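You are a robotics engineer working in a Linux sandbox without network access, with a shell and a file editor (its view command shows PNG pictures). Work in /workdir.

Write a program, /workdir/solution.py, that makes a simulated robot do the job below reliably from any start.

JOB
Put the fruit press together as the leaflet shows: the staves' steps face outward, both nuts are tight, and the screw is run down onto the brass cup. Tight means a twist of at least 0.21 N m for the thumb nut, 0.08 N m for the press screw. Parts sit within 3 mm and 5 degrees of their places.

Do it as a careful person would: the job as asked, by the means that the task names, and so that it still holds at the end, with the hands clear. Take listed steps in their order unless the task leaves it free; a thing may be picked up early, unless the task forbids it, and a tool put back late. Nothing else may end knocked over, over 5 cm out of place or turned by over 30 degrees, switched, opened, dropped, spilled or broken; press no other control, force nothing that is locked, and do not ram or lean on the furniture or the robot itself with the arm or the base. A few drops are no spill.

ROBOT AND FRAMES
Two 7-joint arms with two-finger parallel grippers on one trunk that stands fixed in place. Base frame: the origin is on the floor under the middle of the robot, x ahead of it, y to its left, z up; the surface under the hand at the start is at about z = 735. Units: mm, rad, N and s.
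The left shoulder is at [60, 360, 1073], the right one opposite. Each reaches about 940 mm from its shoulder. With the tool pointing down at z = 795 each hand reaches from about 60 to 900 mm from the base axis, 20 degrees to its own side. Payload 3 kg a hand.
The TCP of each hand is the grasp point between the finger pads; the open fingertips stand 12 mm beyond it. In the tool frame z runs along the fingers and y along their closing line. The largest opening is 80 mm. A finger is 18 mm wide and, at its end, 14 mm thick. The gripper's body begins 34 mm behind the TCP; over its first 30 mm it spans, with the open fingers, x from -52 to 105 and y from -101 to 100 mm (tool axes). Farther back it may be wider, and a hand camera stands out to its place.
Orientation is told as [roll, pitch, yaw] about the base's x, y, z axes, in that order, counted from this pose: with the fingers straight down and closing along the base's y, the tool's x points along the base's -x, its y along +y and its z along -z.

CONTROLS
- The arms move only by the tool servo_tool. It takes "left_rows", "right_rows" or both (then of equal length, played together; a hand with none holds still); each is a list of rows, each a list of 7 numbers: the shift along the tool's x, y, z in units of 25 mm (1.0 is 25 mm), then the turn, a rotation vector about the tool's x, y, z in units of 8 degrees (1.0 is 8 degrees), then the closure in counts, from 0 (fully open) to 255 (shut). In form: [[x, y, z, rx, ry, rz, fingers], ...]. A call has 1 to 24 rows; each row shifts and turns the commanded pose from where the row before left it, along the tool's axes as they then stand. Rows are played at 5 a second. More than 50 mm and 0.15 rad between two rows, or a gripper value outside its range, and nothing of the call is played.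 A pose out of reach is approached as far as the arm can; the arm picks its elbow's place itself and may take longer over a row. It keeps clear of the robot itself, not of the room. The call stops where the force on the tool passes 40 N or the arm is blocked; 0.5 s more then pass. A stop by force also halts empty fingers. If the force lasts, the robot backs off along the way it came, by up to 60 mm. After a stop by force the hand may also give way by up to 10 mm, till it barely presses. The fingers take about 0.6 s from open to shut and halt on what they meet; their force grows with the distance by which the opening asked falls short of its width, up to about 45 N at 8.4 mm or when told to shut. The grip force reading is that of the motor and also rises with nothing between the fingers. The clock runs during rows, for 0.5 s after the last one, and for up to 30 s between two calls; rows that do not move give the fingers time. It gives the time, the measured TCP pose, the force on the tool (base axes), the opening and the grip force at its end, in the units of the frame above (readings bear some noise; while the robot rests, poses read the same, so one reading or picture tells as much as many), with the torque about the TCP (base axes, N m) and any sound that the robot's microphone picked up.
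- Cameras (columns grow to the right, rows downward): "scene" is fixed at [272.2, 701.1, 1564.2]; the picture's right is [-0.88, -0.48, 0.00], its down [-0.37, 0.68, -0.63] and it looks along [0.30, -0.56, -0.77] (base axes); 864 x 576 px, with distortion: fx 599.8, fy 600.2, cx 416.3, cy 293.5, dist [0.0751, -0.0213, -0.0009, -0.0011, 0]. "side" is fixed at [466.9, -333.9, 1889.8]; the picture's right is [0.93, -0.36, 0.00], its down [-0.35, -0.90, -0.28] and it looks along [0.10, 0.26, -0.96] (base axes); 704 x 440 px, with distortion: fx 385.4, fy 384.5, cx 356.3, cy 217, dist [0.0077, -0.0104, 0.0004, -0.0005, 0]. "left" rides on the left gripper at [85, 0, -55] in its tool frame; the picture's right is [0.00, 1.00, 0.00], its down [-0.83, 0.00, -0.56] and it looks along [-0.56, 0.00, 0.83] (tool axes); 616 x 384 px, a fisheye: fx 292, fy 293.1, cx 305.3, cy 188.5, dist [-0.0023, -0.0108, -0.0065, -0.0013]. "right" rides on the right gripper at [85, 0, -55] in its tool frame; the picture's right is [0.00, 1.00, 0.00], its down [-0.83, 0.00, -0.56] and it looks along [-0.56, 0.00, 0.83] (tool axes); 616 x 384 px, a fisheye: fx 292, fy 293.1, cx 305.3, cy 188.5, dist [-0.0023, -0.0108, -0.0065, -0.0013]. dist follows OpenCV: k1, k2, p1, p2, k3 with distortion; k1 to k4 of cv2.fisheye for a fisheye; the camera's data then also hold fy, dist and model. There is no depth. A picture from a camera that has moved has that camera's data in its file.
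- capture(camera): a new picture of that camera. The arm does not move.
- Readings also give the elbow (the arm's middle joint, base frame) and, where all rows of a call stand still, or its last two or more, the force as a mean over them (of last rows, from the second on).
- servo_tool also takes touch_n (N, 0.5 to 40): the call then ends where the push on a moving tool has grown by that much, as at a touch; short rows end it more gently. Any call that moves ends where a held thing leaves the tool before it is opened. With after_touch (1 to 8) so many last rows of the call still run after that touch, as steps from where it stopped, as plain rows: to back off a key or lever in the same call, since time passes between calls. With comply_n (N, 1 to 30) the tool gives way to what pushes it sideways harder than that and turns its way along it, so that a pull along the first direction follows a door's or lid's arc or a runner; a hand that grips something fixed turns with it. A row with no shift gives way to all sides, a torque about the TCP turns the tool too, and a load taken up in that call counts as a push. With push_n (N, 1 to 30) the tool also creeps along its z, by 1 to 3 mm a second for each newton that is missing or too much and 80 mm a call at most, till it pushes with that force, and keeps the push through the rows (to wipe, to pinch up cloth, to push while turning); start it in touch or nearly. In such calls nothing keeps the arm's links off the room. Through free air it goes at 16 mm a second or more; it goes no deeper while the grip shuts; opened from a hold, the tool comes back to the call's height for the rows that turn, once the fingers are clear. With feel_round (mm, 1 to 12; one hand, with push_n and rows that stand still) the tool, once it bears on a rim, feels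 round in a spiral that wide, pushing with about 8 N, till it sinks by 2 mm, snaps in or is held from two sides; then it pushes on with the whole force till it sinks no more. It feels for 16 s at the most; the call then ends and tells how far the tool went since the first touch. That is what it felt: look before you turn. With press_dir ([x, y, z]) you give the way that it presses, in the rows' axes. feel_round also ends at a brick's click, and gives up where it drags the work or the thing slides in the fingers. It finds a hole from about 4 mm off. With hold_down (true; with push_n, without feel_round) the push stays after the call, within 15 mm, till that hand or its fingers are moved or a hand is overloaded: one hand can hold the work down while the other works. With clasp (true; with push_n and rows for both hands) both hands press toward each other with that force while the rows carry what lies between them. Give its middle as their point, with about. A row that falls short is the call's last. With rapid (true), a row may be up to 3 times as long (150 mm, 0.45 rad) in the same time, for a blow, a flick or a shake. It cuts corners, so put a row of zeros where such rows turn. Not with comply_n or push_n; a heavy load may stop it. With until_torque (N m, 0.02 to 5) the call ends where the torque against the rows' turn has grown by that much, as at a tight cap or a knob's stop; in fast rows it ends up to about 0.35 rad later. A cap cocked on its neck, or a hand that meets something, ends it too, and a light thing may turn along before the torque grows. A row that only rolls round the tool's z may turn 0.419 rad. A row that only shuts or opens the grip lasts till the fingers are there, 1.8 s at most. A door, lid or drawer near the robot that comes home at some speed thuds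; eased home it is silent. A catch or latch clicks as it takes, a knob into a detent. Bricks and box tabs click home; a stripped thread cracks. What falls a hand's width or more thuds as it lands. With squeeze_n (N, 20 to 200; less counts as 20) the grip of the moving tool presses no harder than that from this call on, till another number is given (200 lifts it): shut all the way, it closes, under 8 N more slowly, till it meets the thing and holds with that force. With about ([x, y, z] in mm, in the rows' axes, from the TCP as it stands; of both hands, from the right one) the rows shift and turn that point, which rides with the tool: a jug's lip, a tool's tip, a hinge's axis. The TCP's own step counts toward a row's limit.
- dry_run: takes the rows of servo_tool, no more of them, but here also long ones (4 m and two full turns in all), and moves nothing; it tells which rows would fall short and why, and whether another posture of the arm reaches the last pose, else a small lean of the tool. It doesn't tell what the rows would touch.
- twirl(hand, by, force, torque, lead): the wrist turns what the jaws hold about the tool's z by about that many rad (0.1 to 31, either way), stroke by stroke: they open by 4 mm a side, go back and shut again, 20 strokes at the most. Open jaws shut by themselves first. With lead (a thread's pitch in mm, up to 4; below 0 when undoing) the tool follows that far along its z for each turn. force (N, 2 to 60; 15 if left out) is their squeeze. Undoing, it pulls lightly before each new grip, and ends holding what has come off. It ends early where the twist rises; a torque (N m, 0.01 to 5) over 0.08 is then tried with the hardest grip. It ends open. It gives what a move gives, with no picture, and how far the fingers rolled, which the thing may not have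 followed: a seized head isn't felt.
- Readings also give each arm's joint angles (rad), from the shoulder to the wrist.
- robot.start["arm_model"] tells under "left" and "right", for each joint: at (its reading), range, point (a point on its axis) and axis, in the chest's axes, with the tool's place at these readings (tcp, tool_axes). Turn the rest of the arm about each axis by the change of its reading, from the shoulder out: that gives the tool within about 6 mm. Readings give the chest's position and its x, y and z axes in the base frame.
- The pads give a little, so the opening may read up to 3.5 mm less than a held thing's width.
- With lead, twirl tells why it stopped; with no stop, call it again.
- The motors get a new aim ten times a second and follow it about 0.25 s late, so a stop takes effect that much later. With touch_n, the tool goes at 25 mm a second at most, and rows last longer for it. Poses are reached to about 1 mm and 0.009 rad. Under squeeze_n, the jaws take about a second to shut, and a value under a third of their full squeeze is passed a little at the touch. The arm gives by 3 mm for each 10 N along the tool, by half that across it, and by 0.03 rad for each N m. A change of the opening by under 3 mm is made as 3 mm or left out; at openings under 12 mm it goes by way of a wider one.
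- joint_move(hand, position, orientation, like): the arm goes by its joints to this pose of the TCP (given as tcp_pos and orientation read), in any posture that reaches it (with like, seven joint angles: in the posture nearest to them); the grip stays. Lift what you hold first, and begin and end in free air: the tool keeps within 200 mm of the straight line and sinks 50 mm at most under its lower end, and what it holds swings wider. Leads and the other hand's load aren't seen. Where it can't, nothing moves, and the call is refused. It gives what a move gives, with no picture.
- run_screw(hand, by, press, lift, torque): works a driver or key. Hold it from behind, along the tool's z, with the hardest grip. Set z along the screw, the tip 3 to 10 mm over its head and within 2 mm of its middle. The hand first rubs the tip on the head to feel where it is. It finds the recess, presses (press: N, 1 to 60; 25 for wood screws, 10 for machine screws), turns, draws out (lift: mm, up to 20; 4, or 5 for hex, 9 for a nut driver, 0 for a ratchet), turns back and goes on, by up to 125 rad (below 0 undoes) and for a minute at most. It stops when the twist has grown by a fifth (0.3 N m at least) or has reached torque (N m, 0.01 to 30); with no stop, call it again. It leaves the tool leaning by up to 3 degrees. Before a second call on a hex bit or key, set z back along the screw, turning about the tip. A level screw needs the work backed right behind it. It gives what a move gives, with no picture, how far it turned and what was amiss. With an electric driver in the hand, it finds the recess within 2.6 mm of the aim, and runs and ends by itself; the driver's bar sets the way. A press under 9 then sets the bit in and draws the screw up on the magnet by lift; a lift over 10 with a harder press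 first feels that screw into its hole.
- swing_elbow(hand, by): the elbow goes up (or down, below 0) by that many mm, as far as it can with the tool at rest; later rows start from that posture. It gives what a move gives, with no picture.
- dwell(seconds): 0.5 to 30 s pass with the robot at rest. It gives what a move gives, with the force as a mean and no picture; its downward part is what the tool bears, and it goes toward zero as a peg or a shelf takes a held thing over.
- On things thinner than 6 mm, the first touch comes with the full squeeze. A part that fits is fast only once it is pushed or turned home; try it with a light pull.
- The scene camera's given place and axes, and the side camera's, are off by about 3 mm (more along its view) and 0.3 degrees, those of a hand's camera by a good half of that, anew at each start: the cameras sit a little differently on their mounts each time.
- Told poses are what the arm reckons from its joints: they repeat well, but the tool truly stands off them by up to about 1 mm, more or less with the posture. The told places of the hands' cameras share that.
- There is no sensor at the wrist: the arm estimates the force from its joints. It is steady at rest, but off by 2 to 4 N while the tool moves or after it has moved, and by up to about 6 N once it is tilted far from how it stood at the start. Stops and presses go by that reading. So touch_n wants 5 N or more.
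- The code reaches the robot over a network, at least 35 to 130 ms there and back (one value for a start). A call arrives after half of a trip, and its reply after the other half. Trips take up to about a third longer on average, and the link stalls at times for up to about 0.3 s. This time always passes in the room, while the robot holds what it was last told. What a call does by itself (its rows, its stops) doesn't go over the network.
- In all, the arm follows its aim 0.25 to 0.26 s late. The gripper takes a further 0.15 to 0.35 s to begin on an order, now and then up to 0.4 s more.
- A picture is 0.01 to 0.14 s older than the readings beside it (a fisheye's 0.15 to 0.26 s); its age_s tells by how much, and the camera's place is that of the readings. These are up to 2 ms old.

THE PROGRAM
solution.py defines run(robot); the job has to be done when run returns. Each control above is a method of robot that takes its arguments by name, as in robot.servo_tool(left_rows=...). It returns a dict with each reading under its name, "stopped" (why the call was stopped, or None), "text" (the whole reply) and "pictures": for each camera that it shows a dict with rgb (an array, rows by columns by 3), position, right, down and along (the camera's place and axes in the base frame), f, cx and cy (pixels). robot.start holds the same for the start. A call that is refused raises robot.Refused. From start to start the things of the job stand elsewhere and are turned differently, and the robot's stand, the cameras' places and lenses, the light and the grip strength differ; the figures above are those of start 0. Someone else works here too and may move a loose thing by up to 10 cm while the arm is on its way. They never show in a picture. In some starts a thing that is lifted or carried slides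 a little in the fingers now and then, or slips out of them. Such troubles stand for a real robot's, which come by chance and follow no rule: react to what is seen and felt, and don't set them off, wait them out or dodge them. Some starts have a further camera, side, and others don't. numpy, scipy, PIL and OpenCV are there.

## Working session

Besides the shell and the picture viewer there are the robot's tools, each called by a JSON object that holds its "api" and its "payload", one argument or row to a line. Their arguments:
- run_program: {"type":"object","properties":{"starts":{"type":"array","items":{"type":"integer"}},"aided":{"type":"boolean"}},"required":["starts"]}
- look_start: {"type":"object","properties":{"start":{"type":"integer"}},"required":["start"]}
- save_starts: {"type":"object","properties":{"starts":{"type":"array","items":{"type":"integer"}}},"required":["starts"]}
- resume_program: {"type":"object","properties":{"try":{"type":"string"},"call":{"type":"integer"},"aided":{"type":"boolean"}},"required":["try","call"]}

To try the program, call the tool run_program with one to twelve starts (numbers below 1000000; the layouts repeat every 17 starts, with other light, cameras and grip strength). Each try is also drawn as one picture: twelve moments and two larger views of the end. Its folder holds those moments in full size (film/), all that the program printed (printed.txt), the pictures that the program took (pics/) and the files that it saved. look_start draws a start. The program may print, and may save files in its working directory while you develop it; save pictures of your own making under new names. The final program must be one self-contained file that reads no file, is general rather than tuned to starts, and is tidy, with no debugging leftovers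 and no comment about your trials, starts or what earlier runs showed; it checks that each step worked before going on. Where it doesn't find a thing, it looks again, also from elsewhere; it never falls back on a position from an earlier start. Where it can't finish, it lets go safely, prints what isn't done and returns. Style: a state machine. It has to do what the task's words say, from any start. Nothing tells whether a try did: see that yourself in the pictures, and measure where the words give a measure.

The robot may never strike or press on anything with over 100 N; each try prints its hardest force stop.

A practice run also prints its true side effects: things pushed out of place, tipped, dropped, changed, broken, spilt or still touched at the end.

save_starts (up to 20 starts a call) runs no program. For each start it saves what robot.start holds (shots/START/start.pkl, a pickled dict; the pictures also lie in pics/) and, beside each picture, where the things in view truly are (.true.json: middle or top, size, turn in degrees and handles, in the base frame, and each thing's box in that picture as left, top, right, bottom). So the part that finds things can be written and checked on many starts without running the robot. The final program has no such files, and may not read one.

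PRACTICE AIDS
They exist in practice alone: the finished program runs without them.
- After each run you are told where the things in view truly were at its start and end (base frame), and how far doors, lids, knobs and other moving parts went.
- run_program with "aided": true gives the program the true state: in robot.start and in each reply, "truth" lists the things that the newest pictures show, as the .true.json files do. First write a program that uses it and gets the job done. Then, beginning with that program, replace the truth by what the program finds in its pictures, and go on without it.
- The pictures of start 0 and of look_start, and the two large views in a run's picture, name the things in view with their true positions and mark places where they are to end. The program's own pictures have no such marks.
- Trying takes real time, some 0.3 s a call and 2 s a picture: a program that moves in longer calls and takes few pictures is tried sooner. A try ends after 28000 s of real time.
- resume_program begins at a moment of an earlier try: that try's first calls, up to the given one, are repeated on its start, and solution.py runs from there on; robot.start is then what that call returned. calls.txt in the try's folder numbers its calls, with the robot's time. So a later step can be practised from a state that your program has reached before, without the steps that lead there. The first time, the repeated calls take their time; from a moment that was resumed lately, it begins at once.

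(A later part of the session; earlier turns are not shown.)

```bash
cd /workdir && cat src/7_machine.py
```

```text
# ---------------------------------------------------------------- the state machine

class State(Enum):
    SURVEY = auto()         # look the table over
    CALIBRATE = auto()      # fit each hand's camera on the base
    CHOOSE = auto()         # plan the next move
    REACH = auto()          # go above the part and measure it
    GRASP = auto()
    CARRY = auto()
    ALIGN = auto()          # measure the part in the fingers and the place that takes it
    INSERT = auto()
    TIGHTEN = auto()        # a nut
    DRIVE = auto()          # the screw
    RELEASE = auto()        # let go and check
    RECOVER = auto()        # after a step that did not work
    SEARCH = auto()         # for a thing that is not where it was
    INSPECT = auto()        # the finished press
    SET_DOWN = auto()       # what is still held when the job can't be finished
    GIVE_UP = auto()
    DONE = auto()


LAST_RESORTS = {State.INSPECT: State.DONE, State.SET_DOWN: State.GIVE_UP, State.GIVE_UP: State.DONE}
INVENTORY = {"base": 1, "leaflet": 1, "rack": 1, "screw": 1, "beam": 1, "wide hoop": 1,
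             "narrow hoop": 1, "plate": 1, "cup": 1, "nut": 2}
HOLDERS = {"stave": "rack", "screw": "block"}
LOOKOUTS = [(660, 140, 1110, 10), (440, 140, 1130, 15),     # x, sideways, z and tilt
            (440, -140, 1130, 15), (660, -140, 1110, 10)]
SEEN = 0.25             # the least match that counts as seeing a thing
SURE = 0.45             # a match that needs no wider search
NUT_PITCH = 1.25
SCREW_PITCH = 4.0
TIGHT = 0.3             # N m, aimed at for the nuts and the screw
NUT_TWIST = 0.25        # N m, the least that will do where the fingers slide on a nut's ribs


class Assembly:
    def __init__(self, robot):
        self.robot = robot
        readings = dict(robot.start)
        self.arms = [Arm(robot, side, readings) for side in ("left", "right")]
        self.things = []        # all that stands on the table
        self.fitted = []        # the parts that are in their places
        self.started = None     # a nut or the screw that sits on its thread
        self.overview = []
        self.plan = None
        self.lost = None
        self.scans = 0
        self.searches = 0       # for the thing that is lost
        self.setbacks = 0       # since the last part was fitted
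        self.failures = Counter()

    def run(self, state=State.SURVEY):
        while state is not State.DONE:
            try:
                state = getattr(self, state.name.lower())()
            except (Setback, self.robot.Refused) as trouble:
                print(f"{state.name}: {trouble}")
                self.setbacks += 1
                retry = State.RECOVER if self.plan else State.SURVEY
                state = LAST_RESORTS.get(state, retry if self.setbacks < 12 else State.SET_DOWN)

    # What is known

    def named(self, name):
        return [thing for thing in self.things if thing.name == name]

    def room(self):
        return Room(self.things)

    def open_steps(self):
        """The leaflet's steps that are still to do, each with its free seats."""
        steps = []
        for step in STEPS:
            taken = [part.pose for part in self.fitted if part.name == step.name]
            seats = [seat for seat in step.seats if not any(
                apart(self.named(step.host)[0].pose @ seat, pose) < 15 for pose in taken)]
            if seats:
                steps.append(replace(step, seats=seats))
        return steps

    def locate(self, thing, views, spread, sigma=None, guesses=None):
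        """Measure a thing from each guess at its pose, and keep the best if it is seen there.

        Returns the match.
        """
        before = thing.pose
        others = [t for t in self.things + [arm.load for arm in self.arms] if t and t is not thing]
        rated = []
        for thing.pose in guesses or [before]:
            rated.append((measure(thing, views, spread, others, sigma), thing.pose))
        match, pose = max(rated, key=lambda entry: entry[0])
        thing.pose = pose if match >= SEEN else before
        for part in self.fitted if thing.name == "base" else []:
            part.pose = thing.pose @ inv(before) @ part.pose
        return match

    def locate_standing(self, thing, views, reach):
        """Measure a thing that stands within that reach of where it is thought to be."""
        turns = {"stave": (0, 180), "nut": (0, 10, -10)}.get(thing.name, [0])
        reach = min(reach, 3) if thing.name == "stave" else reach
        return self.locate(thing, views, (reach, reach, 0, 0, 0, 6 if thing.shape.period else 0),
                           guesses=[thing.pose @ frame(yaw=turn) for turn in turns])

    def find(self, chart, name, count):
        shape = FULL_RACK if name == "rack" else SHAPES[name]
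        turns = np.arange(-60, 61, 2) if name == "leaflet" else None
        for thing in chart.find(name, self.things, count, shape, turns):
            thing.shape = SHAPES[name]
            self.things.append(thing)
            if name == "rack":
                self.things += [Thing("stave", SHAPES["stave"], thing.pose @ slot) for slot in SLOTS]
            if name == "screw":
                self.things.append(Thing("block", SHAPES["block"], thing.pose))

    def make_way(self, arm=None):
        for other in self.arms:
            if other is not arm:
                other.park(self.room())

    def lose(self, thing):
        self.lost, self.searches = thing, 0
        return Setback(f"the {thing.name} is not where it was")

    # Getting ready

    def scan(self):
        """Views of the whole table; each further round is taken from other places."""
        stage = self.scans % 3
        self.scans += 1
        back, aside = 35 * stage, 15 * stage * (-1) ** stage
        views = []
        for x, y, z, tilt in LOOKOUTS:
            move_together(self.arms, [hand_frame(x - back, y + 290 * arm.sign, z, aside, tilt)
                                      for arm in self.arms])
            views += [arm.look() for arm in self.arms]
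        return views

    def survey(self):
        self.overview += self.scan()
        for arm in self.arms:
            calibrate(arm.mount, [view for view in self.overview if view.mount is arm.mount])
        chart = Chart(self.overview)
        for name, count in INVENTORY.items():
            if len(self.named(name)) < count:
                self.find(chart, name, count - len(self.named(name)))
        missing = [name for name, count in INVENTORY.items() if len(self.named(name)) < count]
        if not missing:
            return State.CALIBRATE
        print("Not seen:", ", ".join(missing))
        return State.SURVEY if self.scans < 3 else State.GIVE_UP

    def calibrate(self):
        base, = self.named("base")
        for arm in reversed(self.arms):
            self.make_way(arm)
            views = [view for view in self.overview if view.mount is arm.mount]
            toward = frame(*base.pose[:2, 3], TABLE, arm.easy_yaw(base.pose) + 45 * arm.sign)
            for turn, opening in ((-75 * arm.sign, 50), (75 * arm.sign, 28)):
                arm.opening = opening
                lookout = toward @ frame(-90, yaw=turn) @ hand_frame(-60, 0, 253)
                arm.travel(arm.above(lookout, self.room()), self.room())
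                views.append(arm.look())
            calibrate(arm.mount, views, base)
        for thing in self.things[1:]:
            self.locate_standing(thing, self.overview, 8 if thing.name == "block" else 3)
        return State.CHOOSE

    # Fitting a part

    def choose(self):
        steps = self.open_steps()
        if not steps:
            return State.INSPECT
        step = steps[0]
        host, = self.named(step.host)
        parts = [part for part in self.named(step.name) if part not in self.fitted]
        if self.started:
            parts = [self.started]
            seat = min(step.seats, key=lambda seat: apart(host.pose @ seat, self.started.pose))
            step = replace(step, seats=[seat], grips=[grip for grip in step.grips if grip.upright])
        busy = self.plan.arm if self.plan else self.arms[0]
        plan = make_plan(step, parts, host, self.things, self.arms,
                         lambda arm, grip: 3 * self.failures[arm, grip] + 1.5 * (arm is not busy))
        if plan is None:
            print(f"No hand can bring the {step.name} to its place")
            return State.GIVE_UP
        self.plan = plan
        return State.REACH

    def reach(self):
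        plan, arm, part = self.plan, self.plan.arm, self.plan.part
        self.make_way(arm)
        arm.opening = plan.step.width + PLAY
        pick = part.pose @ plan.grip.approach
        arm.travel(arm.above(shifted(pick, 45 * UP), self.room()), self.room())
        if self.locate_standing(part, [arm.look()], 6) < SEEN:
            raise self.lose(part)
        change = untwist(inv(pick) @ part.pose @ plan.grip.approach)
        if norm(change[:3]) > 5 or norm(change[3:]) > 20:
            raise Setback(f"the {part.name} stands otherwise than planned")
        if self.setbacks < 4 and not arm.can_carry(pick, plan.target @ plan.grip.pose):
            arm.park(self.room())
            raise Setback(f"the {arm.side} arm would fall short with the {part.name}")
        return State.GRASP

    def grasp(self):
        plan, arm, part = self.plan, self.plan.arm, self.plan.part
        before = part.pose
        left = arm.lower(part.pose @ plan.grip.approach, touch=8)
        if self.locate_standing(part, [arm.look()], 3) < SEEN:
            raise self.lose(part)
        if left > 4 or apart(before, part.pose) > 3:
            raise Setback(f"the fingers did not get round the {part.name}")
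        arm.grip(0)
        if abs(arm.opening - plan.step.width) > 4:
            raise Setback(f"the fingers did not close on the {part.name}")
        self.things.remove(part)
        arm.load = Thing(part.name, part.shape.moved(inv(plan.grip.pose)), np.eye(4), held=True)
        return self.screwing() if part is self.started else State.CARRY

    def seated_pose(self):
        """The tool's pose once the part that it holds is in its seat."""
        return self.plan.target @ self.plan.grip.pose @ inv(self.plan.arm.load.pose)

    def held_pose(self):
        return self.plan.arm.pose @ self.plan.arm.load.pose @ inv(self.plan.grip.pose)

    def carry(self):
        arm = self.plan.arm
        arm.move(shifted(arm.pose, 24 * UP), step=8)
        arm.check_load()
        over = shifted(self.seated_pose(), (self.plan.step.depth + 8) * UP)
        arm.travel(arm.above(over, self.room()), self.room())
        return State.ALIGN

    def align(self):
        """Two views, so that the part in the fingers is seen against two backgrounds."""
        plan, arm, load = self.plan, self.plan.arm, self.plan.arm.load
        views, before = [arm.look()], load.pose
        arm.move(arm.pose @ frame(8, 8))
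        arm.check_load()
        views.append(arm.look())
        spread, sigma = (3, 0.5, 3, 1, 3, 1), (1.5, 0.3, 1, 0.6, 1.5, 0.6)
        match = self.locate(load, views, spread, sigma)
        if match < SURE:
            near = load.pose
            slides = itertools.product((0, -6, 6), (0, -6, 6), (0, -6, 6, -12, 12))
            slid = self.locate(load, views, spread, sigma,
                               [before @ frame(x, 0, z, pitch=turn) for x, z, turn in slides])
            match, load.pose = (slid, load.pose) if slid > match + 0.1 else (match, near)
        if plan.host is TABLETOP:
            return State.INSERT
        if match < SEEN:
            raise Setback(f"the {load.name} is not seen in the fingers")
        if self.locate(plan.host, views, (2, 2, 1, 0, 0, 1), (0.8, 0.8, 0.5, 0, 0, 0.5)) < SEEN:
            raise self.lose(plan.host)
        if norm(untwist(inv(before) @ load.pose)) > 5:
            fingers = finger_points(plan.step.width + 4)
            if arm.cost(self.seated_pose(), fingers, self.room()) == math.inf:
                self.plan = plan.reversed()
            raise Setback(f"the {load.name} has slid in the fingers")
        return State.INSERT

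    def insert(self):
        plan, arm, step = self.plan, self.plan.arm, self.plan.step
        goal, depth = shifted(self.seated_pose(), step.thread * UP), step.depth - step.thread
        if arm.lower(shifted(goal, (depth + 4) * UP), touch=10) < 3:
            if 2 < arm.lower(goal, touch=6, beyond=4) < depth + 4:
                arm.press([arm.pose] * 2, 8, feel_round=3)
                arm.check_load()
        if arm.pose[2, 3] - goal[2, 3] > 2 and (plan.host is not TABLETOP or plan.tries < 2):
            raise Setback(f"the {step.name} did not go in")
        if step.thread:
            self.started = plan.part
        return self.screwing() if step.thread and plan.grip.upright else State.RELEASE

    def let_go(self):
        plan, arm = self.plan, self.plan.arm
        if arm.load:
            plan.part.pose, arm.load = self.held_pose(), None
            self.things.append(plan.part)
        arm.grip(plan.step.width + PLAY)
        top = arm.above(shifted(arm.pose, 45 * UP), self.room())
        start = shifted(arm.pose, 16 * UP)
        arm.play(straight(arm.pose, start, 8) + straight(start, top) + [top] * 2)

    def release(self):
        plan, part = self.plan, self.plan.part
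        self.let_go()
        if plan.host is TABLETOP:
            part.pose = plan.seat
            return State.CHOOSE
        target = shifted(plan.target, plan.step.thread * UP if self.started else 0)
        pose = frame(*part.pose[:2, 3], target[2, 3], heading(part.pose))
        turns = {"nut": (0, 10, -10), "screw": range(-40, 41, 8)}.get(part.name, [0])
        if self.locate(part, [plan.arm.look()], (3, 3, 3, 2, 2, 5), (1, 1, 1, 1, 1, 2),
                       [pose @ frame(yaw=turn) for turn in turns]) < SEEN:
            raise self.lose(part)
        off = untwist(inv(target) @ part.pose)
        keyed = part.shape.period and not plan.step.thread
        if apart(target, part.pose) > 3 or abs(off[2]) > 3 or keyed and abs(off[5]) > 4:
            self.started = part if plan.step.thread else None
            raise Setback(f"the {part.name} does not sit in its place")
        if not self.started:
            self.fitted.append(part)
            self.setbacks = 0
        return State.CHOOSE

    # Threads

    def screwing(self):
        return State.TIGHTEN if self.plan.part.name == "nut" else State.DRIVE

    def wring(self, free, enough):
        """Turn on in small steps till the twist, less that of the free wrist, is enough.

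        Returns the twist that two readings bear out, or a single one that is twice as much.
        """
        twists = [0.0, 0.0]
        while len(twists) < 26 and self.plan.arm.wound > -150 and twists[-2] < enough:
            twist_now = self.plan.arm.feel_twist(1.6) - free
            twists = sorted(twists + [twist_now] * (2 if twist_now > 0.6 else 1))
        return twists[-2]

    def tight(self, twist_reached):
        print(f"The {self.plan.part.name} is tight: {twist_reached:.2f} N m")
        self.started = None
        return State.RELEASE

    def tighten(self):
        arm = self.plan.arm
        for _ in range(6):
            if not arm.call("twirl", hand=arm.side, by=31, lead=NUT_PITCH, torque=TIGHT):
                continue
            arm.opening = self.plan.step.width + PLAY
            if arm.wound < -90:
                arm.play(arm.rolls(-90, 20))
            free = np.mean([arm.feel_twist(1.6) for _ in range(5)][1:])
            arm.grip(0)
            reached = self.wring(free, 1.5 * TIGHT)
            if reached > NUT_TWIST:
                return self.tight(reached)
        raise Setback("the nut does not come tight")

    def drive(self):
        """Half a turn at a time; the fingers go back over the top of the bar."""
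        plan, arm = self.plan, self.plan.arm
        hold = hand_frame(*arm.pose[:3, 3], heading(arm.pose @ FINGERS_DOWN))
        bottom = self.seated_pose()[2, 3]
        free = [arm.feel_twist(5)]
        for _ in range(18):
            while arm.wound > -80:
                near = hold[2, 3] - bottom < 4.5
                stopped = arm.press(arm.rolls(min(arm.wound + 90, 96 if near else 200),
                                              4 if near else 15), 4, until_torque=0.25)
                reached = self.wring(np.median(free), TIGHT) if stopped else 0
                if reached >= TIGHT:
                    return self.tight(reached)
            free.append(arm.reading("ft_torque")[2])
            turned = (heading(hold @ inv(arm.pose)) + 20) % 360 - 20
            hold = shifted(hold @ frame(yaw=turned - 180), -SCREW_PITCH * turned / 360 * UP)
            arm.grip(plan.step.width + 10)
            arm.play([shifted(arm.pose, 24 * UP)] * 2)
            arm.play(arm.rolls(-180, 20))
            arm.lower(hold, touch=8)
            arm.grip(0)
            if abs(arm.opening - plan.step.width) > 4:
                break
        raise Setback("the screw does not come down onto the cup")

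    # When something has gone wrong

    def recover(self):
        plan, arm = self.plan, self.plan.arm
        plan.tries += 1
        if arm.load and arm.opening < 3 and not self.started:
            plan.part.pose, arm.load = self.held_pose(), None
            self.lose(plan.part)
        if arm.load and not self.started:
            if self.lost:
                return State.SEARCH
            if plan.tries > 3 and plan.host is not TABLETOP:
                self.failures[arm, plan.grip] += 1
                self.plan = plan.reversed()
            return State.CARRY
        self.failures[arm, plan.grip] += 1
        self.let_go()
        return State.SEARCH if self.lost else State.CHOOSE

    def look_round(self, arm, centre):
        """Three views of the table about that pose."""
        if not arm.load:
            arm.opening = 80
        toward = frame(*centre[:2, 3], TABLE, arm.easy_yaw(centre) + 45 * arm.sign)
        views = []
        for turn in (0, 60, -60):
            lookout = toward @ frame(-60, yaw=turn) @ hand_frame(-40, 0, 280, 0, 10)
            arm.travel(arm.above(lookout, self.room()), self.room())
            views.append(arm.look())
        return views

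    def homes(self, name):
        """The free places that would hold a thing of that name upright."""
        poses = [host.pose @ seat for step in self.open_steps()[:1] if step.name == name
                 for host in self.named(step.host) for seat in step.seats]
        if name == "stave":
            poses += [self.named("rack")[0].pose @ slot for slot in SLOTS]
            poses += [pose @ frame(yaw=180) for pose in poses]
        if name == "screw":
            poses += [self.named("block")[0].pose @ frame(yaw=yaw) for yaw in range(0, 180, 12)]
        return [pose for pose in poses if all(apart(pose, t.pose) > 9 for t in self.named(name))]

    def spot(self, thing, views, region):
        """Find the thing in one of its homes or on the table; returns whether it was found."""
        before = thing.pose
        guesses = [before] + [pose for pose in self.homes(thing.name) if apart(pose, before) < 120]
        spread = (3, 3, 0, 0, 0, 6 if thing.shape.period else 0)
        if self.locate(thing, views, spread, guesses=guesses) > 0.35:
            return True
        riders = self.fitted if thing.name == "base" else [
            t for t in self.things if HOLDERS.get(t.name) == thing.name and t not in self.fitted]
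        others = [t for t in self.things if t is not thing and t not in riders]
        for found in Chart(views, *region).find(thing.name, others):
            turn = wrap(heading(found.pose) - heading(before), thing.shape.period or 360)
            thing.pose = frame(*found.pose[:3, 3], heading(before) + turn)
            for rider in riders:
                rider.pose = thing.pose @ inv(before) @ rider.pose
            return True
        thing.pose = before
        return False

    def search(self):
        """Round the place where the thing was, and then over the whole table."""
        thing, arm = self.lost, self.plan.arm
        if thing in self.things:
            self.things.remove(thing)
        self.searches += 1
        if self.searches == 1:
            views = self.look_round(arm, thing.pose)
            region = [(middle - 220, middle + 220) for middle in thing.pose[:2, 3]]
        else:
            self.make_way()
            views, region = self.scan(), []
        for holder in self.named(HOLDERS.get(thing.name)):
            if apart(holder.pose, thing.pose) < 120 and self.locate_standing(holder, views, 3) < SURE:
                self.spot(holder, views, region)
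        if not self.spot(thing, views, region):
            print(f"The {thing.name} is not seen")
            return State.SEARCH if self.searches < 3 else State.SET_DOWN
        self.lost = None
        self.things.append(thing)
        print(f"Found the {thing.name} again")
        return State.CARRY if arm.load else State.CHOOSE

    # The end

    def inspect(self):
        """Look the parts over once more, but for the staves, which the hoops now hold and hide."""
        base, = self.named("base")
        arm = self.plan.arm
        views = self.look_round(arm, base.pose)
        self.make_way()
        self.locate_standing(base, views, 3)
        amiss = []
        for part in self.fitted[len(POCKETS):]:
            before = part.pose
            match = self.locate(part, views, (3, 3, 3, 0, 0, 0))
            if match >= SEEN and norm((part.pose - before)[:3, 3]) > 3:
                amiss.append(part.name)
        print("Out of place: " + ", ".join(amiss) if amiss else "The press is put together")
        return State.DONE

    def set_down(self):
        if self.plan and self.plan.arm.load and not self.started:
            self.plan = self.plan.reversed()
            self.carry()
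            self.plan.arm.lower(self.seated_pose(), touch=6)
        return State.GIVE_UP

    def give_up(self):
        fitted = Counter(part.name for part in self.fitted)
        print("Not done:", ", ".join(step.name for step in STEPS if fitted[step.name] < len(step.seats)))
        if self.plan:
            self.let_go()
        self.make_way()
        return State.DONE


def run(robot):
    Assembly(robot).run()
```

```bash
cd /workdir && cat dev/dbg.py dev/resume.py dev/t_scatter.py dev/t_meet.py dev/sub.py; ls dev runs
```

```text
# ---- debug tail
import pickle, io, time as _time, traceback, base64, zlib
np.set_printoptions(precision=2, suppress=True, linewidth=250)
_log = open('log.txt', 'w', buffering=1); _looks = []; _events = []; _checks = []
def L(*a): print(*a, file=_log)
_n = [0]; _RESUME = None
def _f(v, d=1): return '[' + ' '.join('%.*f' % (d, x) for x in v) + ']'
_call = Arm.call
def call(self, control, **a):
    r = _call(self, control, **a); rd = self.readings; _n[0] += 1
    rows = a.get(self.side + '_rows'); o = ' '.join('%s=%s' % (k, v) for k, v in a.items() if not k.endswith('_rows') and k not in ('hand', 'press_dir'))
    extra = [l.replace('the force on the tool changed by as much as was asked', 'TOUCH').split('; the commanded')[0][:200] for l in rd['text'].split('\n') if not l.startswith(('left_', 'right_', 'time', 'chest', 'stops so', 'left joints allow', 'right joints allow'))]
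    s = stance(self.pose, self.easy_yaw(self.pose) + self.wound)
    L('  #%d t%.0f %s %s %s' % (_n[0], rd['time'], self.side[0], len(rows) if rows else control, o), _f(s), 'F' + _f(self.reading('wrist_force')), 'Tz', self.reading('ft_torque')[2], 'w', self.opening, 'q3 %.0f' % math.degrees(self.reading('joint angles')[2]) if abs(self.reading('joint angles')[2]) > .7 else '', '|'.join(extra))
    return r
Arm.call = call
_cc = Arm.can_carry
def can_carry(self, a, b):
    real = self.robot
    class R:
        def dry_run(_, **k):
            r = real.dry_run(**k); _n[0] += 1
            if _n[0] < 30 or any('short' in x for x in r): L('  #%d dry' % _n[0], len(list(k.values())[0]), [x[:300] for x in r['text'].split('\n') if not x.startswith(('left_', 'right_', 'time', 'chest'))])
            return r
    self.robot = R()
    try: return _cc(self, a, b)
    finally: self.robot = real
Arm.can_carry = can_carry
_look = Arm.look
def look(self):
    v = _look(self); _n[0] += 1; v.n = _n[0]; v.side = self.side; v.w = self.opening
    _looks.append(dict(n=v.n, side=v.side, w=v.w, pose=v.pose)); return v
Arm.look = look
_locate = Assembly.locate
def locate(self, thing, views, spread, *a, **k):
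    b = thing.pose; m = _locate(self, thing, views, spread, *a, **k)
    if len(views) < 5:
        L('    @%d %s%s m%.2f' % (views[-1].n, thing.name, '(held)' * thing.held, m), _f(untwist(inv(b) @ thing.pose)), '->', _f(untwist(thing.pose)) if thing.held else _f(np.r_[thing.pose[:3, 3], heading(thing.pose)]))
        ld = [a.load for a in self.arms if a.load]
        _events.append(dict(n=[v.n for v in views], side=views[0].side, w=views[0].w, pose=views[0].pose, mount=views[0].mount.pose, name=thing.name, held=thing.held, before=b, after=thing.pose, m=m,
            grip=self.plan.grip.pose if self.plan else None, load=(ld[0].name, ld[0].pose) if ld else None, things=[(t.name, t.pose) for t in self.things if t is not thing]))
    return m
Assembly.locate = locate
def _shared(robot):
    d = {'robot': robot, **{'shape' + k: v for k, v in SHAPES.items()}, **{k: v for k, v in globals().items() if isinstance(v, type) and v.__module__ == Arm.__module__}}
    for s in STEPS:
        d['step' + s.name] = s
        d.update({'grip%s%d' % (s.name, i): g for i, g in enumerate(s.grips)})
    return d
def _dump(A):
    ids = {id(v): k for k, v in _shared(A.robot).items()}
    class P(pickle.Pickler):
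        def persistent_id(self, o):
            if isinstance(o, View): return 'view'
            return ids.get(id(o))
    rd = A.arms[0].readings; keep = {k: rd.pop(k) for k in ('pictures', 'truth') if k in rd}
    f = io.BytesIO(); P(f).dump(A.__dict__); rd.update(keep); return zlib.compress(f.getvalue())
def _wrap(name):
    f = getattr(Assembly, name)
    def g(self):
        L(name.upper(), 'after #%d cpu %.0f' % (_n[0], _time.process_time()))
        _checks.append((_n[0], name.upper(), _dump(self)))
        try: r = f(self)
        except Setback as e: L('  !!!', e); raise
        if name == 'choose' and r is State.REACH:
            p = self.plan; L('=====', p.part.name, p.arm.side, 'grip', _f(stance(p.grip.pose, 0)), p.grip.roll, 'seat', _f(untwist(p.seat), 0))
        if name == 'calibrate':
            for a in self.arms: L('  mount', _f(untwist(inv(CAMERA) @ a.mount.pose), 2))
            for t in self.things: L('  ', t.name, _f(np.r_[t.pose[:3, 3], heading(t.pose)]))
        return r
    setattr(Assembly, name, g)
for _s in State:
    if _s is not State.DONE: _wrap(_s.name.lower())
def run(robot):
    state = State.SURVEY
    if _RESUME:
        _n[0], name, blob = _RESUME; state = State[name]; sh = _shared(robot)
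        class U(pickle.Unpickler):
            def persistent_load(self, k): return sh.get(k)
        robot.start.setdefault('arm_model', {s: dict(point=[[0, 0, 0]]) for s in ('left', 'right')})
        A = Assembly(robot); A.__dict__.update(U(io.BytesIO(zlib.decompress(base64.b64decode(blob)))).load())
        A.overview = []
        for a in A.arms: a.__dict__.update({k: v for k, v in Arm(robot, a.side, {}).__dict__.items() if k not in a.__dict__})
    else: A = Assembly(robot)
    try: A.run(state)
    except Exception: traceback.print_exc(); L(traceback.format_exc())
    pickle.dump(dict(events=_events, looks=_looks, checks=_checks, things=[(t.name, t.pose) for t in A.things], mounts={a.side: a.mount.pose for a in A.arms}), open('events.pkl', 'wb'))
    print('time', A.arms[0].readings['time'], 'cpu', round(_time.process_time()))
import sys,pickle,base64,subprocess
run,n=sys.argv[1],int(sys.argv[2])
C=[c for c in pickle.load(open(f'/workdir/runs/{run}/events.pkl','rb'))['checks'] if c[0]<=n and (len(sys.argv)<4 or c[1]==sys.argv[3])][-1]
subprocess.run('./build.sh 1 dev/dbg.py',shell=True,cwd='/workdir')
open('/workdir/solution.py','a').write(f"\n_RESUME=({C[0]},{C[1]!r},{base64.b64encode(C[2])!r})\n")
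if len(sys.argv)>4: open('/workdir/solution.py','a').write(open(sys.argv[4]).read())
print('resume',run,'call',C[0],C[1],len(C[2]))

_dump = lambda A: None
def run(robot):
    A = Assembly(robot); rng = np.random.default_rng(int(abs(robot.start['left_tcp_pos'][0]) * 10 + abs(robot.start['left_tcp_pos'][1]) * 1000))
    cases = []; last = {}
    cap = robot.capture
    class Spy:
        Refused = robot.Refused; start = robot.start
        def __getattr__(s, k): return getattr(robot, k)
        def capture(s, **k):
            r = cap(**k); t = r.get('truth'); last.setdefault('t', []).append(t); return r
    for a in A.arms: a.robot = Spy()
    while A.survey() is State.SURVEY: pass
    A.calibrate()
    base, = A.named('base')
    for name in ('stave', 'screw', 'nut', 'cup', 'plate', 'beam', 'nut', 'narrow hoop'):
        try:
            step = [s for s in STEPS if s.name == name][0]
            part = A.named(name)[rng.integers(len(A.named(name)))]
            A.plan = make_plan(replace(step, seats=[part.pose]), [part], TABLETOP, A.things, A.arms, lambda a, g: 0)
            if A.plan is None: continue
            A.reach(); A.grasp(); arm = A.plan.arm
            arm.move(shifted(arm.pose, 24 * UP), step=8)
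            way = (base.pose - arm.pose)[:3, 3] * [1, 1, 0]; way /= norm(way)
            forced = name in ('nut', 'cup', 'plate', 'beam') and rng.random() < 0.6
            top = arm.above(shifted(arm.pose, rng.uniform(40, 120) * UP + way * rng.uniform(5, 50)), A.room())
            if forced:
                top = arm.above(top @ (frame(roll=rng.choice([-1, 1]) * rng.uniform(30, 45)) if name == 'beam' else frame(pitch=rng.uniform(35, 55))), A.room())
            arm.travel(top, A.room())
            part.pose = A.held_pose(); arm.load = None; arm.opening = 80
            arm.play([shifted(top, way * 14 * k * (not forced)) for k in (1, 2)] + [shifted(top, way * 28 * (not forced))] * 3)
            last['t'] = []
            views = A.look_round(arm, part.pose)
            cases.append(dict(name=name, forced=forced, pose=part.pose, n=[v.n for v in views], truth=last['t'], things=[(t.name, t.pose) for t in A.things]))
        except (Setback, robot.Refused) as e:
            print(name, e)
            if A.plan and A.plan.arm.load: A.plan.arm.load = None
    A.make_way()
    whole = [v.n for v in A.scan()]
    pickle.dump(dict(events=_events, looks=_looks, checks=_checks, cases=cases, whole=whole, things=[(t.name, t.pose) for t in A.things], mounts={a.side: a.mount.pose for a in A.arms}), open('events.pkl', 'wb'))
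    print([(c['name'], c['forced']) for c in cases])

def run(robot):
    A = Assembly(robot); room = Room([])
    def rep(tag, arm, goal):
        print(tag, arm.side, 'err', np.round(untwist(inv(goal) @ arm.pose), 0), 'q', np.degrees(arm.reading('joint angles')).round(0), 'model wound %.0f real %.0f strain %.1f' % (wrap(heading(goal @ FINGERS_DOWN) - arm.easy_yaw(goal)), arm.wound, arm.strain(goal)), 'elbow', arm.reading('elbow'), arm.readings['stopped'], [l[:200] for l in arm.readings['text'].split('\n') if 'reach' in l or 'short' in l or 'clear' in l][:2])
    A.make_way()
    for giver, taker in (A.arms, A.arms[::-1]):
        for case, rolls in (('side', (90, -90)), ('flip', (0, 90, 180, 270))):
            for roll in rolls:
                try:
                    part = frame(480, 0, 1170, yaw=-90 * giver.sign) @ LEVEL_X
                    if case == 'side':
                        g = part @ hand_frame(-6, 0, 25, 0, -90); t = part @ hand_frame(0, 0, 95, roll)
                    else:
                        g = part @ hand_frame(0, 0, 4, roll, 180); t = part @ hand_frame(0, 0, 14, roll + 90)
                    giver.opening = 30; taker.opening = 46
                    giver.play(giver.route(g, room) + [g]); rep(f'{case} {roll} give', giver, g)
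                    s = t @ frame(z=-60)
                    taker.play(taker.route(s, room) + [s]); rep('   pre', taker, s)
                    if norm(untwist(inv(s) @ taker.pose)) < 4 and norm(untwist(inv(g) @ giver.pose)) < 4:
                        taker.move(t, step=5, touch_n=8); rep('   take', taker, t)
                        if roll == 90: taker.look()
                        taker.move(s)
                    giver.move(giver.pose @ frame(z=-60))
                    A.make_way()
                except (Setback, robot.Refused) as e: print('!!', e)
def sub(path, old, new, count=1):
    path='/workdir/src/'+path; s=open(path).read(); assert old in s, (path, old); open(path,'w').write(s.replace(old,new,count))
def between(path, a, b, new):
    path='/workdir/src/'+path; s=open(path).read(); i=s.index(a); j=s.index(b,i) if b else len(s); open(path,'w').write(s[:i]+new+s[j:])
dev:
a0.txt
a1.txt
b1.py
c1.py
c2.py
c3.py
c4.py
c5.py
c6.py
cal.pkl
cal0.pkl
cam.py
d1.py
data.py
dbg.py
dv.py
e1.py
e2.py
e3.py
e4.py
e5.py
e6.py
e7.py
e8.py
ev.py
f1.py
f2.py
f3.py
f4.py
f5.py
fit.py
fit2.py
fitdim.py
found.pkl
found0.pkl
found1.pkl
k1.py
k2.py
k3.py
l1.py
leaf.py
list.py
m0r.npy
mont.py
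mot.py
n1.py
o1.py
p1.py
p2.py
p3.py
p4.py
resume.py
s1.py
sc.py
sol.py
src_020
src_022
sub.py
t.py
t1.py
t2.py
t_meet.py
t_scatter.py
tt.py
tt2.py
tt3.py
tt4.py
view.py

runs:
002_start0
003_start0
004_start0
005_start0
006_start0
007_start0
008_start0
009_start0
010_start0
011_start0
012_start0
013_start17
013_start18
013_start19
013_start20
013_start21
013_start22
013_start23
013_start24
013_start25
014_start26
014_start27
014_start28
014_start29
014_start30
014_start31
014_start32
014_start33
015_start0
016_start0
017_start0
018_start0
018_start18
018_start19
019_start19
019_start20
019_start34
020_start18
020_start27
020_start29
021_start36
021_start37
021_start38
021_start40
021_start42
021_start43
022_start35
022_start39
022_start41
022_start44
022_start45
022_start46
022_start47
022_start48
022_start49
022_start50
022_start51
022_start53
023_start0
025_start0
025_start1
025_start2
025_start3
025_start4
025_start7
```

```bash
cd /workdir && cut -c1-260 runs/023_start0/printed.txt | head -70; cat dev/sc.py dev/tt2.py
```

```text
side 90 give left err [ 0. -2.  0.  0.  0.  0.] q [ 36.   1.   7. 102.  -0.  78. -47.] model wound -2 real -2 strain 0.6 elbow [125.0, 300.8, 1386.9] None []
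   pre right err [-2. -1. -0.  0. -0.  0.] q [ 24. -16. -23. 143.  87.  84. -38.] model wound -71 real -7 strain 0.7 elbow [60.9, -394.9, 1398.0] None []
   take right err [ 0.  0. -1. -0. -0. -0.] q [ 28. -15. -18. 142.  94.  78. -39.] model wound -77 real -6 strain 0.7 elbow [68.1, -384.1, 1399.2] None []
side -90 give left err [ 0.  1. -1.  0.  0. -0.] q [ 36.   1.   6. 101.  -0.  78. -47.] model wound -2 real -2 strain 0.6 elbow [127.1, 300.2, 1387.0] None []
   pre right err [-0.  1. -0.  0.  0. -0.] q [  95.  -99.  -80.  150.  -20.   27. -153.] model wound 109 real 108 strain 0.9 elbow [169.0, -665.8, 1040.0] None []
   take right err [-0.  0. -1. -0. -0.  0.] q [ 104.  -88.  -78.  150.   -4.   17. -164.] model wound 103 real 119 strain 0.9 elbow [213.0, -647.1, 1100.1] None []
flip 0 give left err [ 0.  1. -0. -0. -0.  0.] q [122. -83. -78. 144.   5.   3. -81.] model wound -4 real -36 strain 0.4 elbow [292.9, 580.8, 1130.9] None []
   pre right err [ 0.  2. -0. -0. -0. -0.] q [-16. -15.  26. 142. 101.  87. -38.] model wound -79 real -7 strain 0.7 elbow [60.0, -322.0, 1397.0] None []
   take right err [-0. -1. -1. -0. -0.  0.] q [-12. -12.  31. 138. 107.  79. -39.] model wound -84 real -6 strain 0.8 elbow [73.0, -318.9, 1397.0] None []
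flip 90 give left err [-0.  1.  0. -0. -0. -0.] q [ 135.  -60. -100.  116. -121.  -33.  -40.] model wound -94 real 5 strain 0.8 elbow [316.0, 503.0, 1217.1] None []
   pre right err [ 1.  1.  1. -0. -0. -0.] q [  21.  -13.   -8.  142.   97.   78. -129.] model wound 11 real 84 strain 0.4 elbow [70.1, -368.1, 1399.0] None []
   take right err [ 1.  0.  0. -0. -0. -0.] q [  25.  -10.   -3.  138.  103.   73. -130.] model wound 6 real 85 strain 0.4 elbow [86.0, -352.9, 1398.0] None []
!! the left arm was stopped on its way
!! row 1 steps farther than a row can; nothing moved
flip 270 give left err [  41.   24. -328. -103.   40.   93.] q [ -25.  -34.   23.  137. -164.  -32.   85.] model wound 86 real 130 strain 0.8 elbow [-28.0, 284.0, 1378.1] None ['left hand out of reach, approached as far as the arm can: row 1 (row 1: joint 5, 6
   pre right err [ 1. -0. -0. -0. -0. -0.] q [-38. -21.  47. 142. 106.  94.  53.] model wound -169 real -98 strain 3.2 elbow [52.1, -277.2, 1388.8] None []
!! the left arm was stopped on its way
side 90 give right err [-0.  0.  0. -0. -0. -0.] q [-38.  25.  94. 100. -25.  82. -30.] model wound 2 real -15 strain 0.6 elbow [212.0, -373.1, 1362.1] None []
   pre left err [ -4.  -2. -11.   3.   8.  -1.] q [ 107.  -74.  -83.  122. -164.  -33.   -0.] model wound -109 real 45 strain 0.9 elbow [225.0, 624.1, 1172.1] None ['left hand out of reach, approached as far as the arm can: row 14 (row 14: joint 5, 6 at its en
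!! the left arm was stopped on its way
side -90 give right err [-0. -0.  0. -0. -0. -0.] q [-38.  25.  94. 100. -25.  82. -30.] model wound 2 real -15 strain 0.6 elbow [210.9, -373.2, 1362.0] None []
   pre left err [  42.   26. -217. -104.   40.   90.] q [ -26.  -32.   16.  137. -163.  -33.   80.] model wound 71 real 125 strain 0.7 elbow [-20.9, 294.9, 1382.8] None ['left hand out of reach, approached as far as the arm can: row 1 (row 1: joint 5, 6 at its
!! the left arm was stopped on its way
flip 0 give right err [-0. -0.  0.  0. -0.  0.] q [-57.  89.  96. 143. -31.   5. -53.] model wound 4 real 8 strain 0.4 elbow [302.0, -579.0, 1088.8] None []
   pre left err [ 0. -1.  0.  0.  0.  0.] q [ 124.  -72.  -89.  115. -152.  -33.  -13.] model wound -101 real 32 strain 0.9 elbow [294.9, 563.9, 1173.0] None []
   take left err [ 0. -0.  0.  0.  0.  0.] q [ 132.  -71.  -91.  113. -147.  -28.  -18.] model wound -96 real 27 strain 0.8 elbow [320.9, 527.9, 1175.0] None []
!! the left arm was stopped on its way
flip 90 give right err [-0. -0. -0.  0.  0.  0.] q [-59.  81. 103. 144.  12.   4.   4.] model wound -86 real -49 strain 0.8 elbow [290.0, -582.2, 1142.1] None []
   pre left err [  25.  -41. -256.  -37.   86.   28.] q [ -22.  -32.   19.  136. -163.  -33.   83.] model wound -11 real 128 strain 0.4 elbow [-24.9, 295.7, 1381.9] None ['left hand out of reach, approached as far as the arm can: row 1 (row 1: joint 5, 6 at it
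!! the left arm was stopped on its way
flip 180 give right err [ 0.  0. -0. -0.  0. -0.] q [-62.  67. 108. 139.  60.  13.  57.] model wound -176 real -102 strain 3.8 elbow [262.1, -569.1, 1222.0] None []
   pre left err [  41.   28. -259. -102.   39.   92.] q [ -25.  -32.   21.  137. -163.  -33.   85.] model wound 79 real 130 strain 0.7 elbow [-22.9, 289.8, 1380.8] None ['left hand out of reach, approached as far as the arm can: row 1 (row 1: joint 5, 6 at its
!! the left arm was stopped on its way
!! row 1 steps farther than a row can; nothing moved
from ev import *
def cases():
    for d in sorted(glob.glob('/workdir/runs/025_start*')):
        R=Run(d.split('/')[-1])
        for i,c in enumerate(R.D['cases']):
            T=c['truth'][-1]; T=T['things'] if isinstance(T,dict) else T
            c['T']=T; c['R']=R; c['tag']=d[-1]+'.'+str(i); yield c
if __name__=='__main__':
    C=list(cases()); print([t for t in C[1]['T'] if 'screw' in t['name'] or 'nut' in t['name']], set(t['name'] for t in C[1]['T']))
    ims=[]
    for name in ('stave','screw','nut','cup','plate','beam'):
        for c in C:
            if c['name']!=name: continue
            v=c['R'].view(c['n'][0]); key={'cup':'thrust cup','plate':'pressing plate','beam':'press beam'}.get(name,name)
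            known=[p for n,p in c['things'] if n==name]
            ts=[t for t in c['T'] if key in t['name'] and 'block' not in t['name'] and 'rack' not in t['name'] and all(norm(np.array(t['centre'][:2])-p[:2,3])>8 for p in known)]
            p=min((np.array(t['centre']) for t in ts),key=lambda p:norm(p[:2]-c['pose'][:2,3])) if ts else at_height(c['pose'],745)[:3,3]
            u=v.project(apply(v.to_camera(),p)); r=30 if name in('nut','cup') else 80
            im=cv2.getRectSubPix(v.image[:,:,::-1].astype(np.uint8).copy(),(2*r,2*r),tuple(map(float,u))); im=cv2.resize(im,(200,200),interpolation=cv2.INTER_CUBIC)
            cv2.putText(im,f"{c['tag']} {name} {'F'*c['forced']} z{p[2]-735:.0f}",(3,14),0,.5,(255,0,0),2); ims.append(im)
    ims+=[ims[0]*0]*(-len(ims)%8); cv2.imwrite('/workdir/out/a.png',np.vstack([np.hstack(ims[i:i+8]) for i in range(0,len(ims),8)]))
from tt import *
ims=[]
for c in allcases():
    if c['name'] not in sys.argv[1:] and c['tag'] not in sys.argv[1:]: continue
    t=Thing(c['name'],SHAPES[c['name']],c['pose']); t0=time.process_time(); region=[(m-220,m+220) for m in c['pose'][:2,3]]
    F=Chart(c['views'],*region).find(t.name,c['known'])
    H=Hunt(t,c['views'],region,c['known']); a=[]
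    if F: H.settle([F[0].pose],(2,2,0,0,0,2)); a=H.rated
    H.run([f.pose for f in F])
    print(c['tag'],c['name'],'F'*c['forced'],'truth',truth_of(c),'t %.0f'%(time.process_time()-t0),apply(t.pose,MID[c['name']]*UP).round(0),t.pose[2,:3],H.rated[:4],'find',a,F[0].pose[:2,3].round(0) if F else '')
    ims.append(show(c['views'][0],[t],c['known'],size=200,gain=1.3)); cv2.putText(ims[-1],f"{c['tag']} {H.rated[0]}",(3,14),0,.5,(255,0,0),2)
ims+=[ims[0]*0]*(-len(ims)%7); cv2.imwrite('/workdir/out/a.png',np.vstack([np.hstack(ims[i:i+7]) for i in range(0,len(ims),7)]))
```

```bash
cd /workdir && cat dev/ev.py; cat dev/p1.py; grep -n -A12 "SEARCH" runs/022_start49/log.txt | cut -c1-220 | head -50
```

```text
from dv import *
import sys, os
class Run:
    def __init__(s,name):
        s.dir=glob.glob(f'/workdir/runs/{name}*')[0] if '_' in name else None
        if os.path.isdir(f'/workdir/runs/{name}'): s.dir=f'/workdir/runs/{name}'
        s.D=pickle.load(open(s.dir+'/events.pkl','rb')); s.events=s.D['events']
        pics=[f for f in sorted(glob.glob(s.dir+'/pics/*.png'),key=lambda f:int(f.split('/')[-1].split('_')[0])) if '/000_' not in f]
        looks=s.D.get('looks')
        if looks is None:
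            caps=[int(l.split()[0]) for l in open(s.dir+'/calls.txt') if 'capture' in l]; s.pic=dict(zip(caps,pics)); s.looks={}
        else:
            s.looks={l['n']:l for l in looks}; s.pic=dict(zip([l['n'] for l in looks],pics[-len(looks):]))
    def view(s,n,e=None):
        e=s.looks.get(n) or e; f=s.pic[n]
        d=json.load(open(f.replace('.png','.json'))); d['rgb']=cv2.imread(f)[:,:,::-1].copy()
        return View(d,e['pose'],Mount(s.D['mounts'][e['side']].copy()),e['w'])
    def case(s,e,which='after'):
        v=s.view(e['n'][0],e)
        mk=lambda name,pose,held:Thing(name,SHAPES[name].moved(inv(e['grip'])) if held else SHAPES[name],pose,held)
        t=mk(e['name'],e[which],e['held']); others=[mk(n,p,False) for n,p in e['things']]
        if e['load'] and not e['held']: others.append(mk(*e['load'],True))
        return v,t,others
    def at(s,n,name=None): return [e for e in s.events if e['n'][0]==n and name in(None,e['name'])]
if __name__=='__main__':
    R=Run(sys.argv[1]); ims=[]
    for a in sys.argv[2:]:
        n,*o=a.split(':'); o=o+['']*3
        if o[0]=='raw':
            im=cv2.imread(R.pic[int(n)]); ims.append(cv2.resize(im[:,116:500],(500,500))); continue
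        e=R.at(int(n))[int(o[0] or 0)]; v,t,others=R.case(e,'before' if o[1]=='b' else 'after')
        ims.append(show(v,[t],others,size=500,gain=1.6)); cv2.putText(ims[-1],f"{n} {t.name} {e['m']:.2f}",(5,18),0,.6,(255,255,255),2)
    c=min(3,len(ims)); ims+=[ims[0]*0]*(-len(ims)%c)
    cv2.imwrite('/workdir/out/a.png',np.vstack([np.hstack(ims[i:i+c]) for i in range(0,len(ims),c)]))
def checkpoint(blob):
    import io,zlib
    d={'shape'+k:v for k,v in SHAPES.items()}; d.update({k:v for k,v in vars(sol).items() if isinstance(v,type)})
    for s in STEPS:
        d['step'+s.name]=s; d.update({'grip%s%d'%(s.name,i):g for i,g in enumerate(s.grips)})
    class U(pickle.Unpickler):
        def persistent_load(self,k): return d.get(k)
    A=Assembly.__new__(Assembly); A.__dict__.update(U(io.BytesIO(zlib.decompress(blob))).load()); return A
from dv import *
import sys
F={}
for k in '01': F.update(pickle.load(open(f'found{k}.pkl','rb')))
class R: start=pickle.load(open('/workdir/shots/0/start.pkl','rb'))
arms=[Arm(R,h,dict(R.start)) for h in('left','right')]
print(untwist(inv(NOM)@CAMERA),len(PALM),len(finger_points(24)))
for s in sorted(F):
    W=[Thing(n,SHAPES[n],p) for n,p in F[s]]; N={t.name:t for t in W}; t0=time.time(); txt=[]; last=None
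    r=N['rack']
    for t in W:
        if t.name=='stave' and abs(wrap(heading(t.pose)-180))>90: t.pose=t.pose@frame(yaw=180)
    for st in STEPS:
        parts=[t for t in W if t.name==st.name]; seats=list(st.seats); d=''; worst=0
        while parts:
            p=make_plan(replace(st,seats=seats),parts,N[st.host],W,arms,lambda a,n:1.0*(a is not last))
            if p is None:
                d+=' NONE%d'%len(parts)
                for t,se in zip(parts,seats): t.pose=N[st.host].pose@se
                break
            f=finger_points(st.width+PLAY); rm=Room([t for t in W if t is not p.part])
            c=(p.arm.cost(p.part.pose@p.grip.approach,f,rm),p.arm.cost(N[st.host].pose@p.seat@p.grip.pose,f,rm)); worst=max(worst,*c)
            tl=math.degrees(math.asin(p.grip.pose[2,0]))
            d+=p.arm.side[0]+('%d'%round(tl) if abs(tl)>1 else ''); last=p.arm; d+='R'*(p.grip.roll!=0)+('*%.0f'%p.grip.cost if p.grip.cost>3 else '')
            p.part.pose=N[st.host].pose@p.seat; parts.remove(p.part); seats=[x for x in seats if apart(x,p.seat)>1]
        txt.append('%s %s/%.0f'%(st.name[:3],d,worst))
    print(s%17,' | '.join(txt),'%.0fs'%(time.time()-t0))
415:SEARCH after #289 cpu 80
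416-  #290 t548 r 9  [302.5 -437.9 867.6 21.5 0.1 1.9] F[-0.7 1.9 -1.0] Tz -0.04 w 79.8 q3 91 right hand out of reach, approached as far as the arm can: row 2 (row 2: joint 4 at its end (1 is at the shoulder); short by 2
417-  #291 t549 r 8  [301.1 -438.0 870.6 20.5 0.2 1.9] F[-0.1 3.0 -1.6] Tz 0.0 w 79.8 q3 91 right hand out of reach, approached as far as the arm can: row 1 (row 1: joint 2, 4 at its end (1 is at the shoulder); short by 
418-  !!! the right arm was stopped on its way
419-RECOVER after #291 cpu 80
420-  #292 t551 r 1  [300.8 -437.7 871.1 20.5 0.2 1.9] F[0.0 2.6 -1.5] Tz 0.0 w 46.0 q3 91 
421-  #293 t552 r 5  [300.9 -437.9 916.5 20.5 0.2 1.9] F[-0.9 2.1 -1.1] Tz -0.04 w 46.0 q3 77 
422:SEARCH after #293 cpu 80
423-  #294 t555 r 8  [400.8 -560.1 1129.8 0.2 0.1 -0.1] F[0.0 1.8 -1.1] Tz 0.03 w 46.0 q3 55 
424-  #295 t558 r joint_move position=[400.0, -560.0, 1130.0] orientation=[0, 0, 0] like=[-0.5, -0.4, 0, 2.4, 0, 1.1, -0.5] [399.8 -559.8 1130.1 -0.0 -0.1 -0.1] F[0.6 1.9 0.0] Tz -0.02 w 46.0  
425-  #296 t561 l 13  [624.3 430.1 1109.6 -14.6 0.3 9.9] F[-0.3 0.1 0.7] Tz -0.29 w 43.3  
426-  #299 t563 l 7  [405.7 430.7 1131.0 -15.4 -0.3 15.0] F[-0.1 0.2 0.5] Tz -0.14 w 43.3  
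427-  #302 t566 l 9  [405.6 150.0 1129.2 -15.3 -0.1 15.2] F[0.2 0.6 -0.7] Tz -0.05 w 43.3  
428-  #305 t568 l 7  [624.4 151.4 1110.1 -14.4 0.2 10.1] F[-1.3 -1.5 1.0] Tz -0.16 w 43.3  
429-CHOOSE after #307 cpu 82
430-===== nut right grip [1.0 0.0 15.4 0.0 0.0 10.0] 0 seat [-98 0 190 0 0 180]
431-REACH after #307 cpu 83
432-  #308 t574 l 13  [401.6 561.4 1130.3 -0.2 -0.0 -0.1] F[-0.5 -3.6 1.7] Tz 0.03 w 43.3  
433-  #309 t578 r 15  [283.5 -527.3 794.4 -1.5 -0.1 9.9] F[-0.1 3.1 -0.9] Tz 0.08 w 46.0  
434-    @310 nut m0.74 [-0.1 -1.3 0.0 0.0 0.0 -3.1] -> [282.1 -529.1 735.0 -4.7]
```

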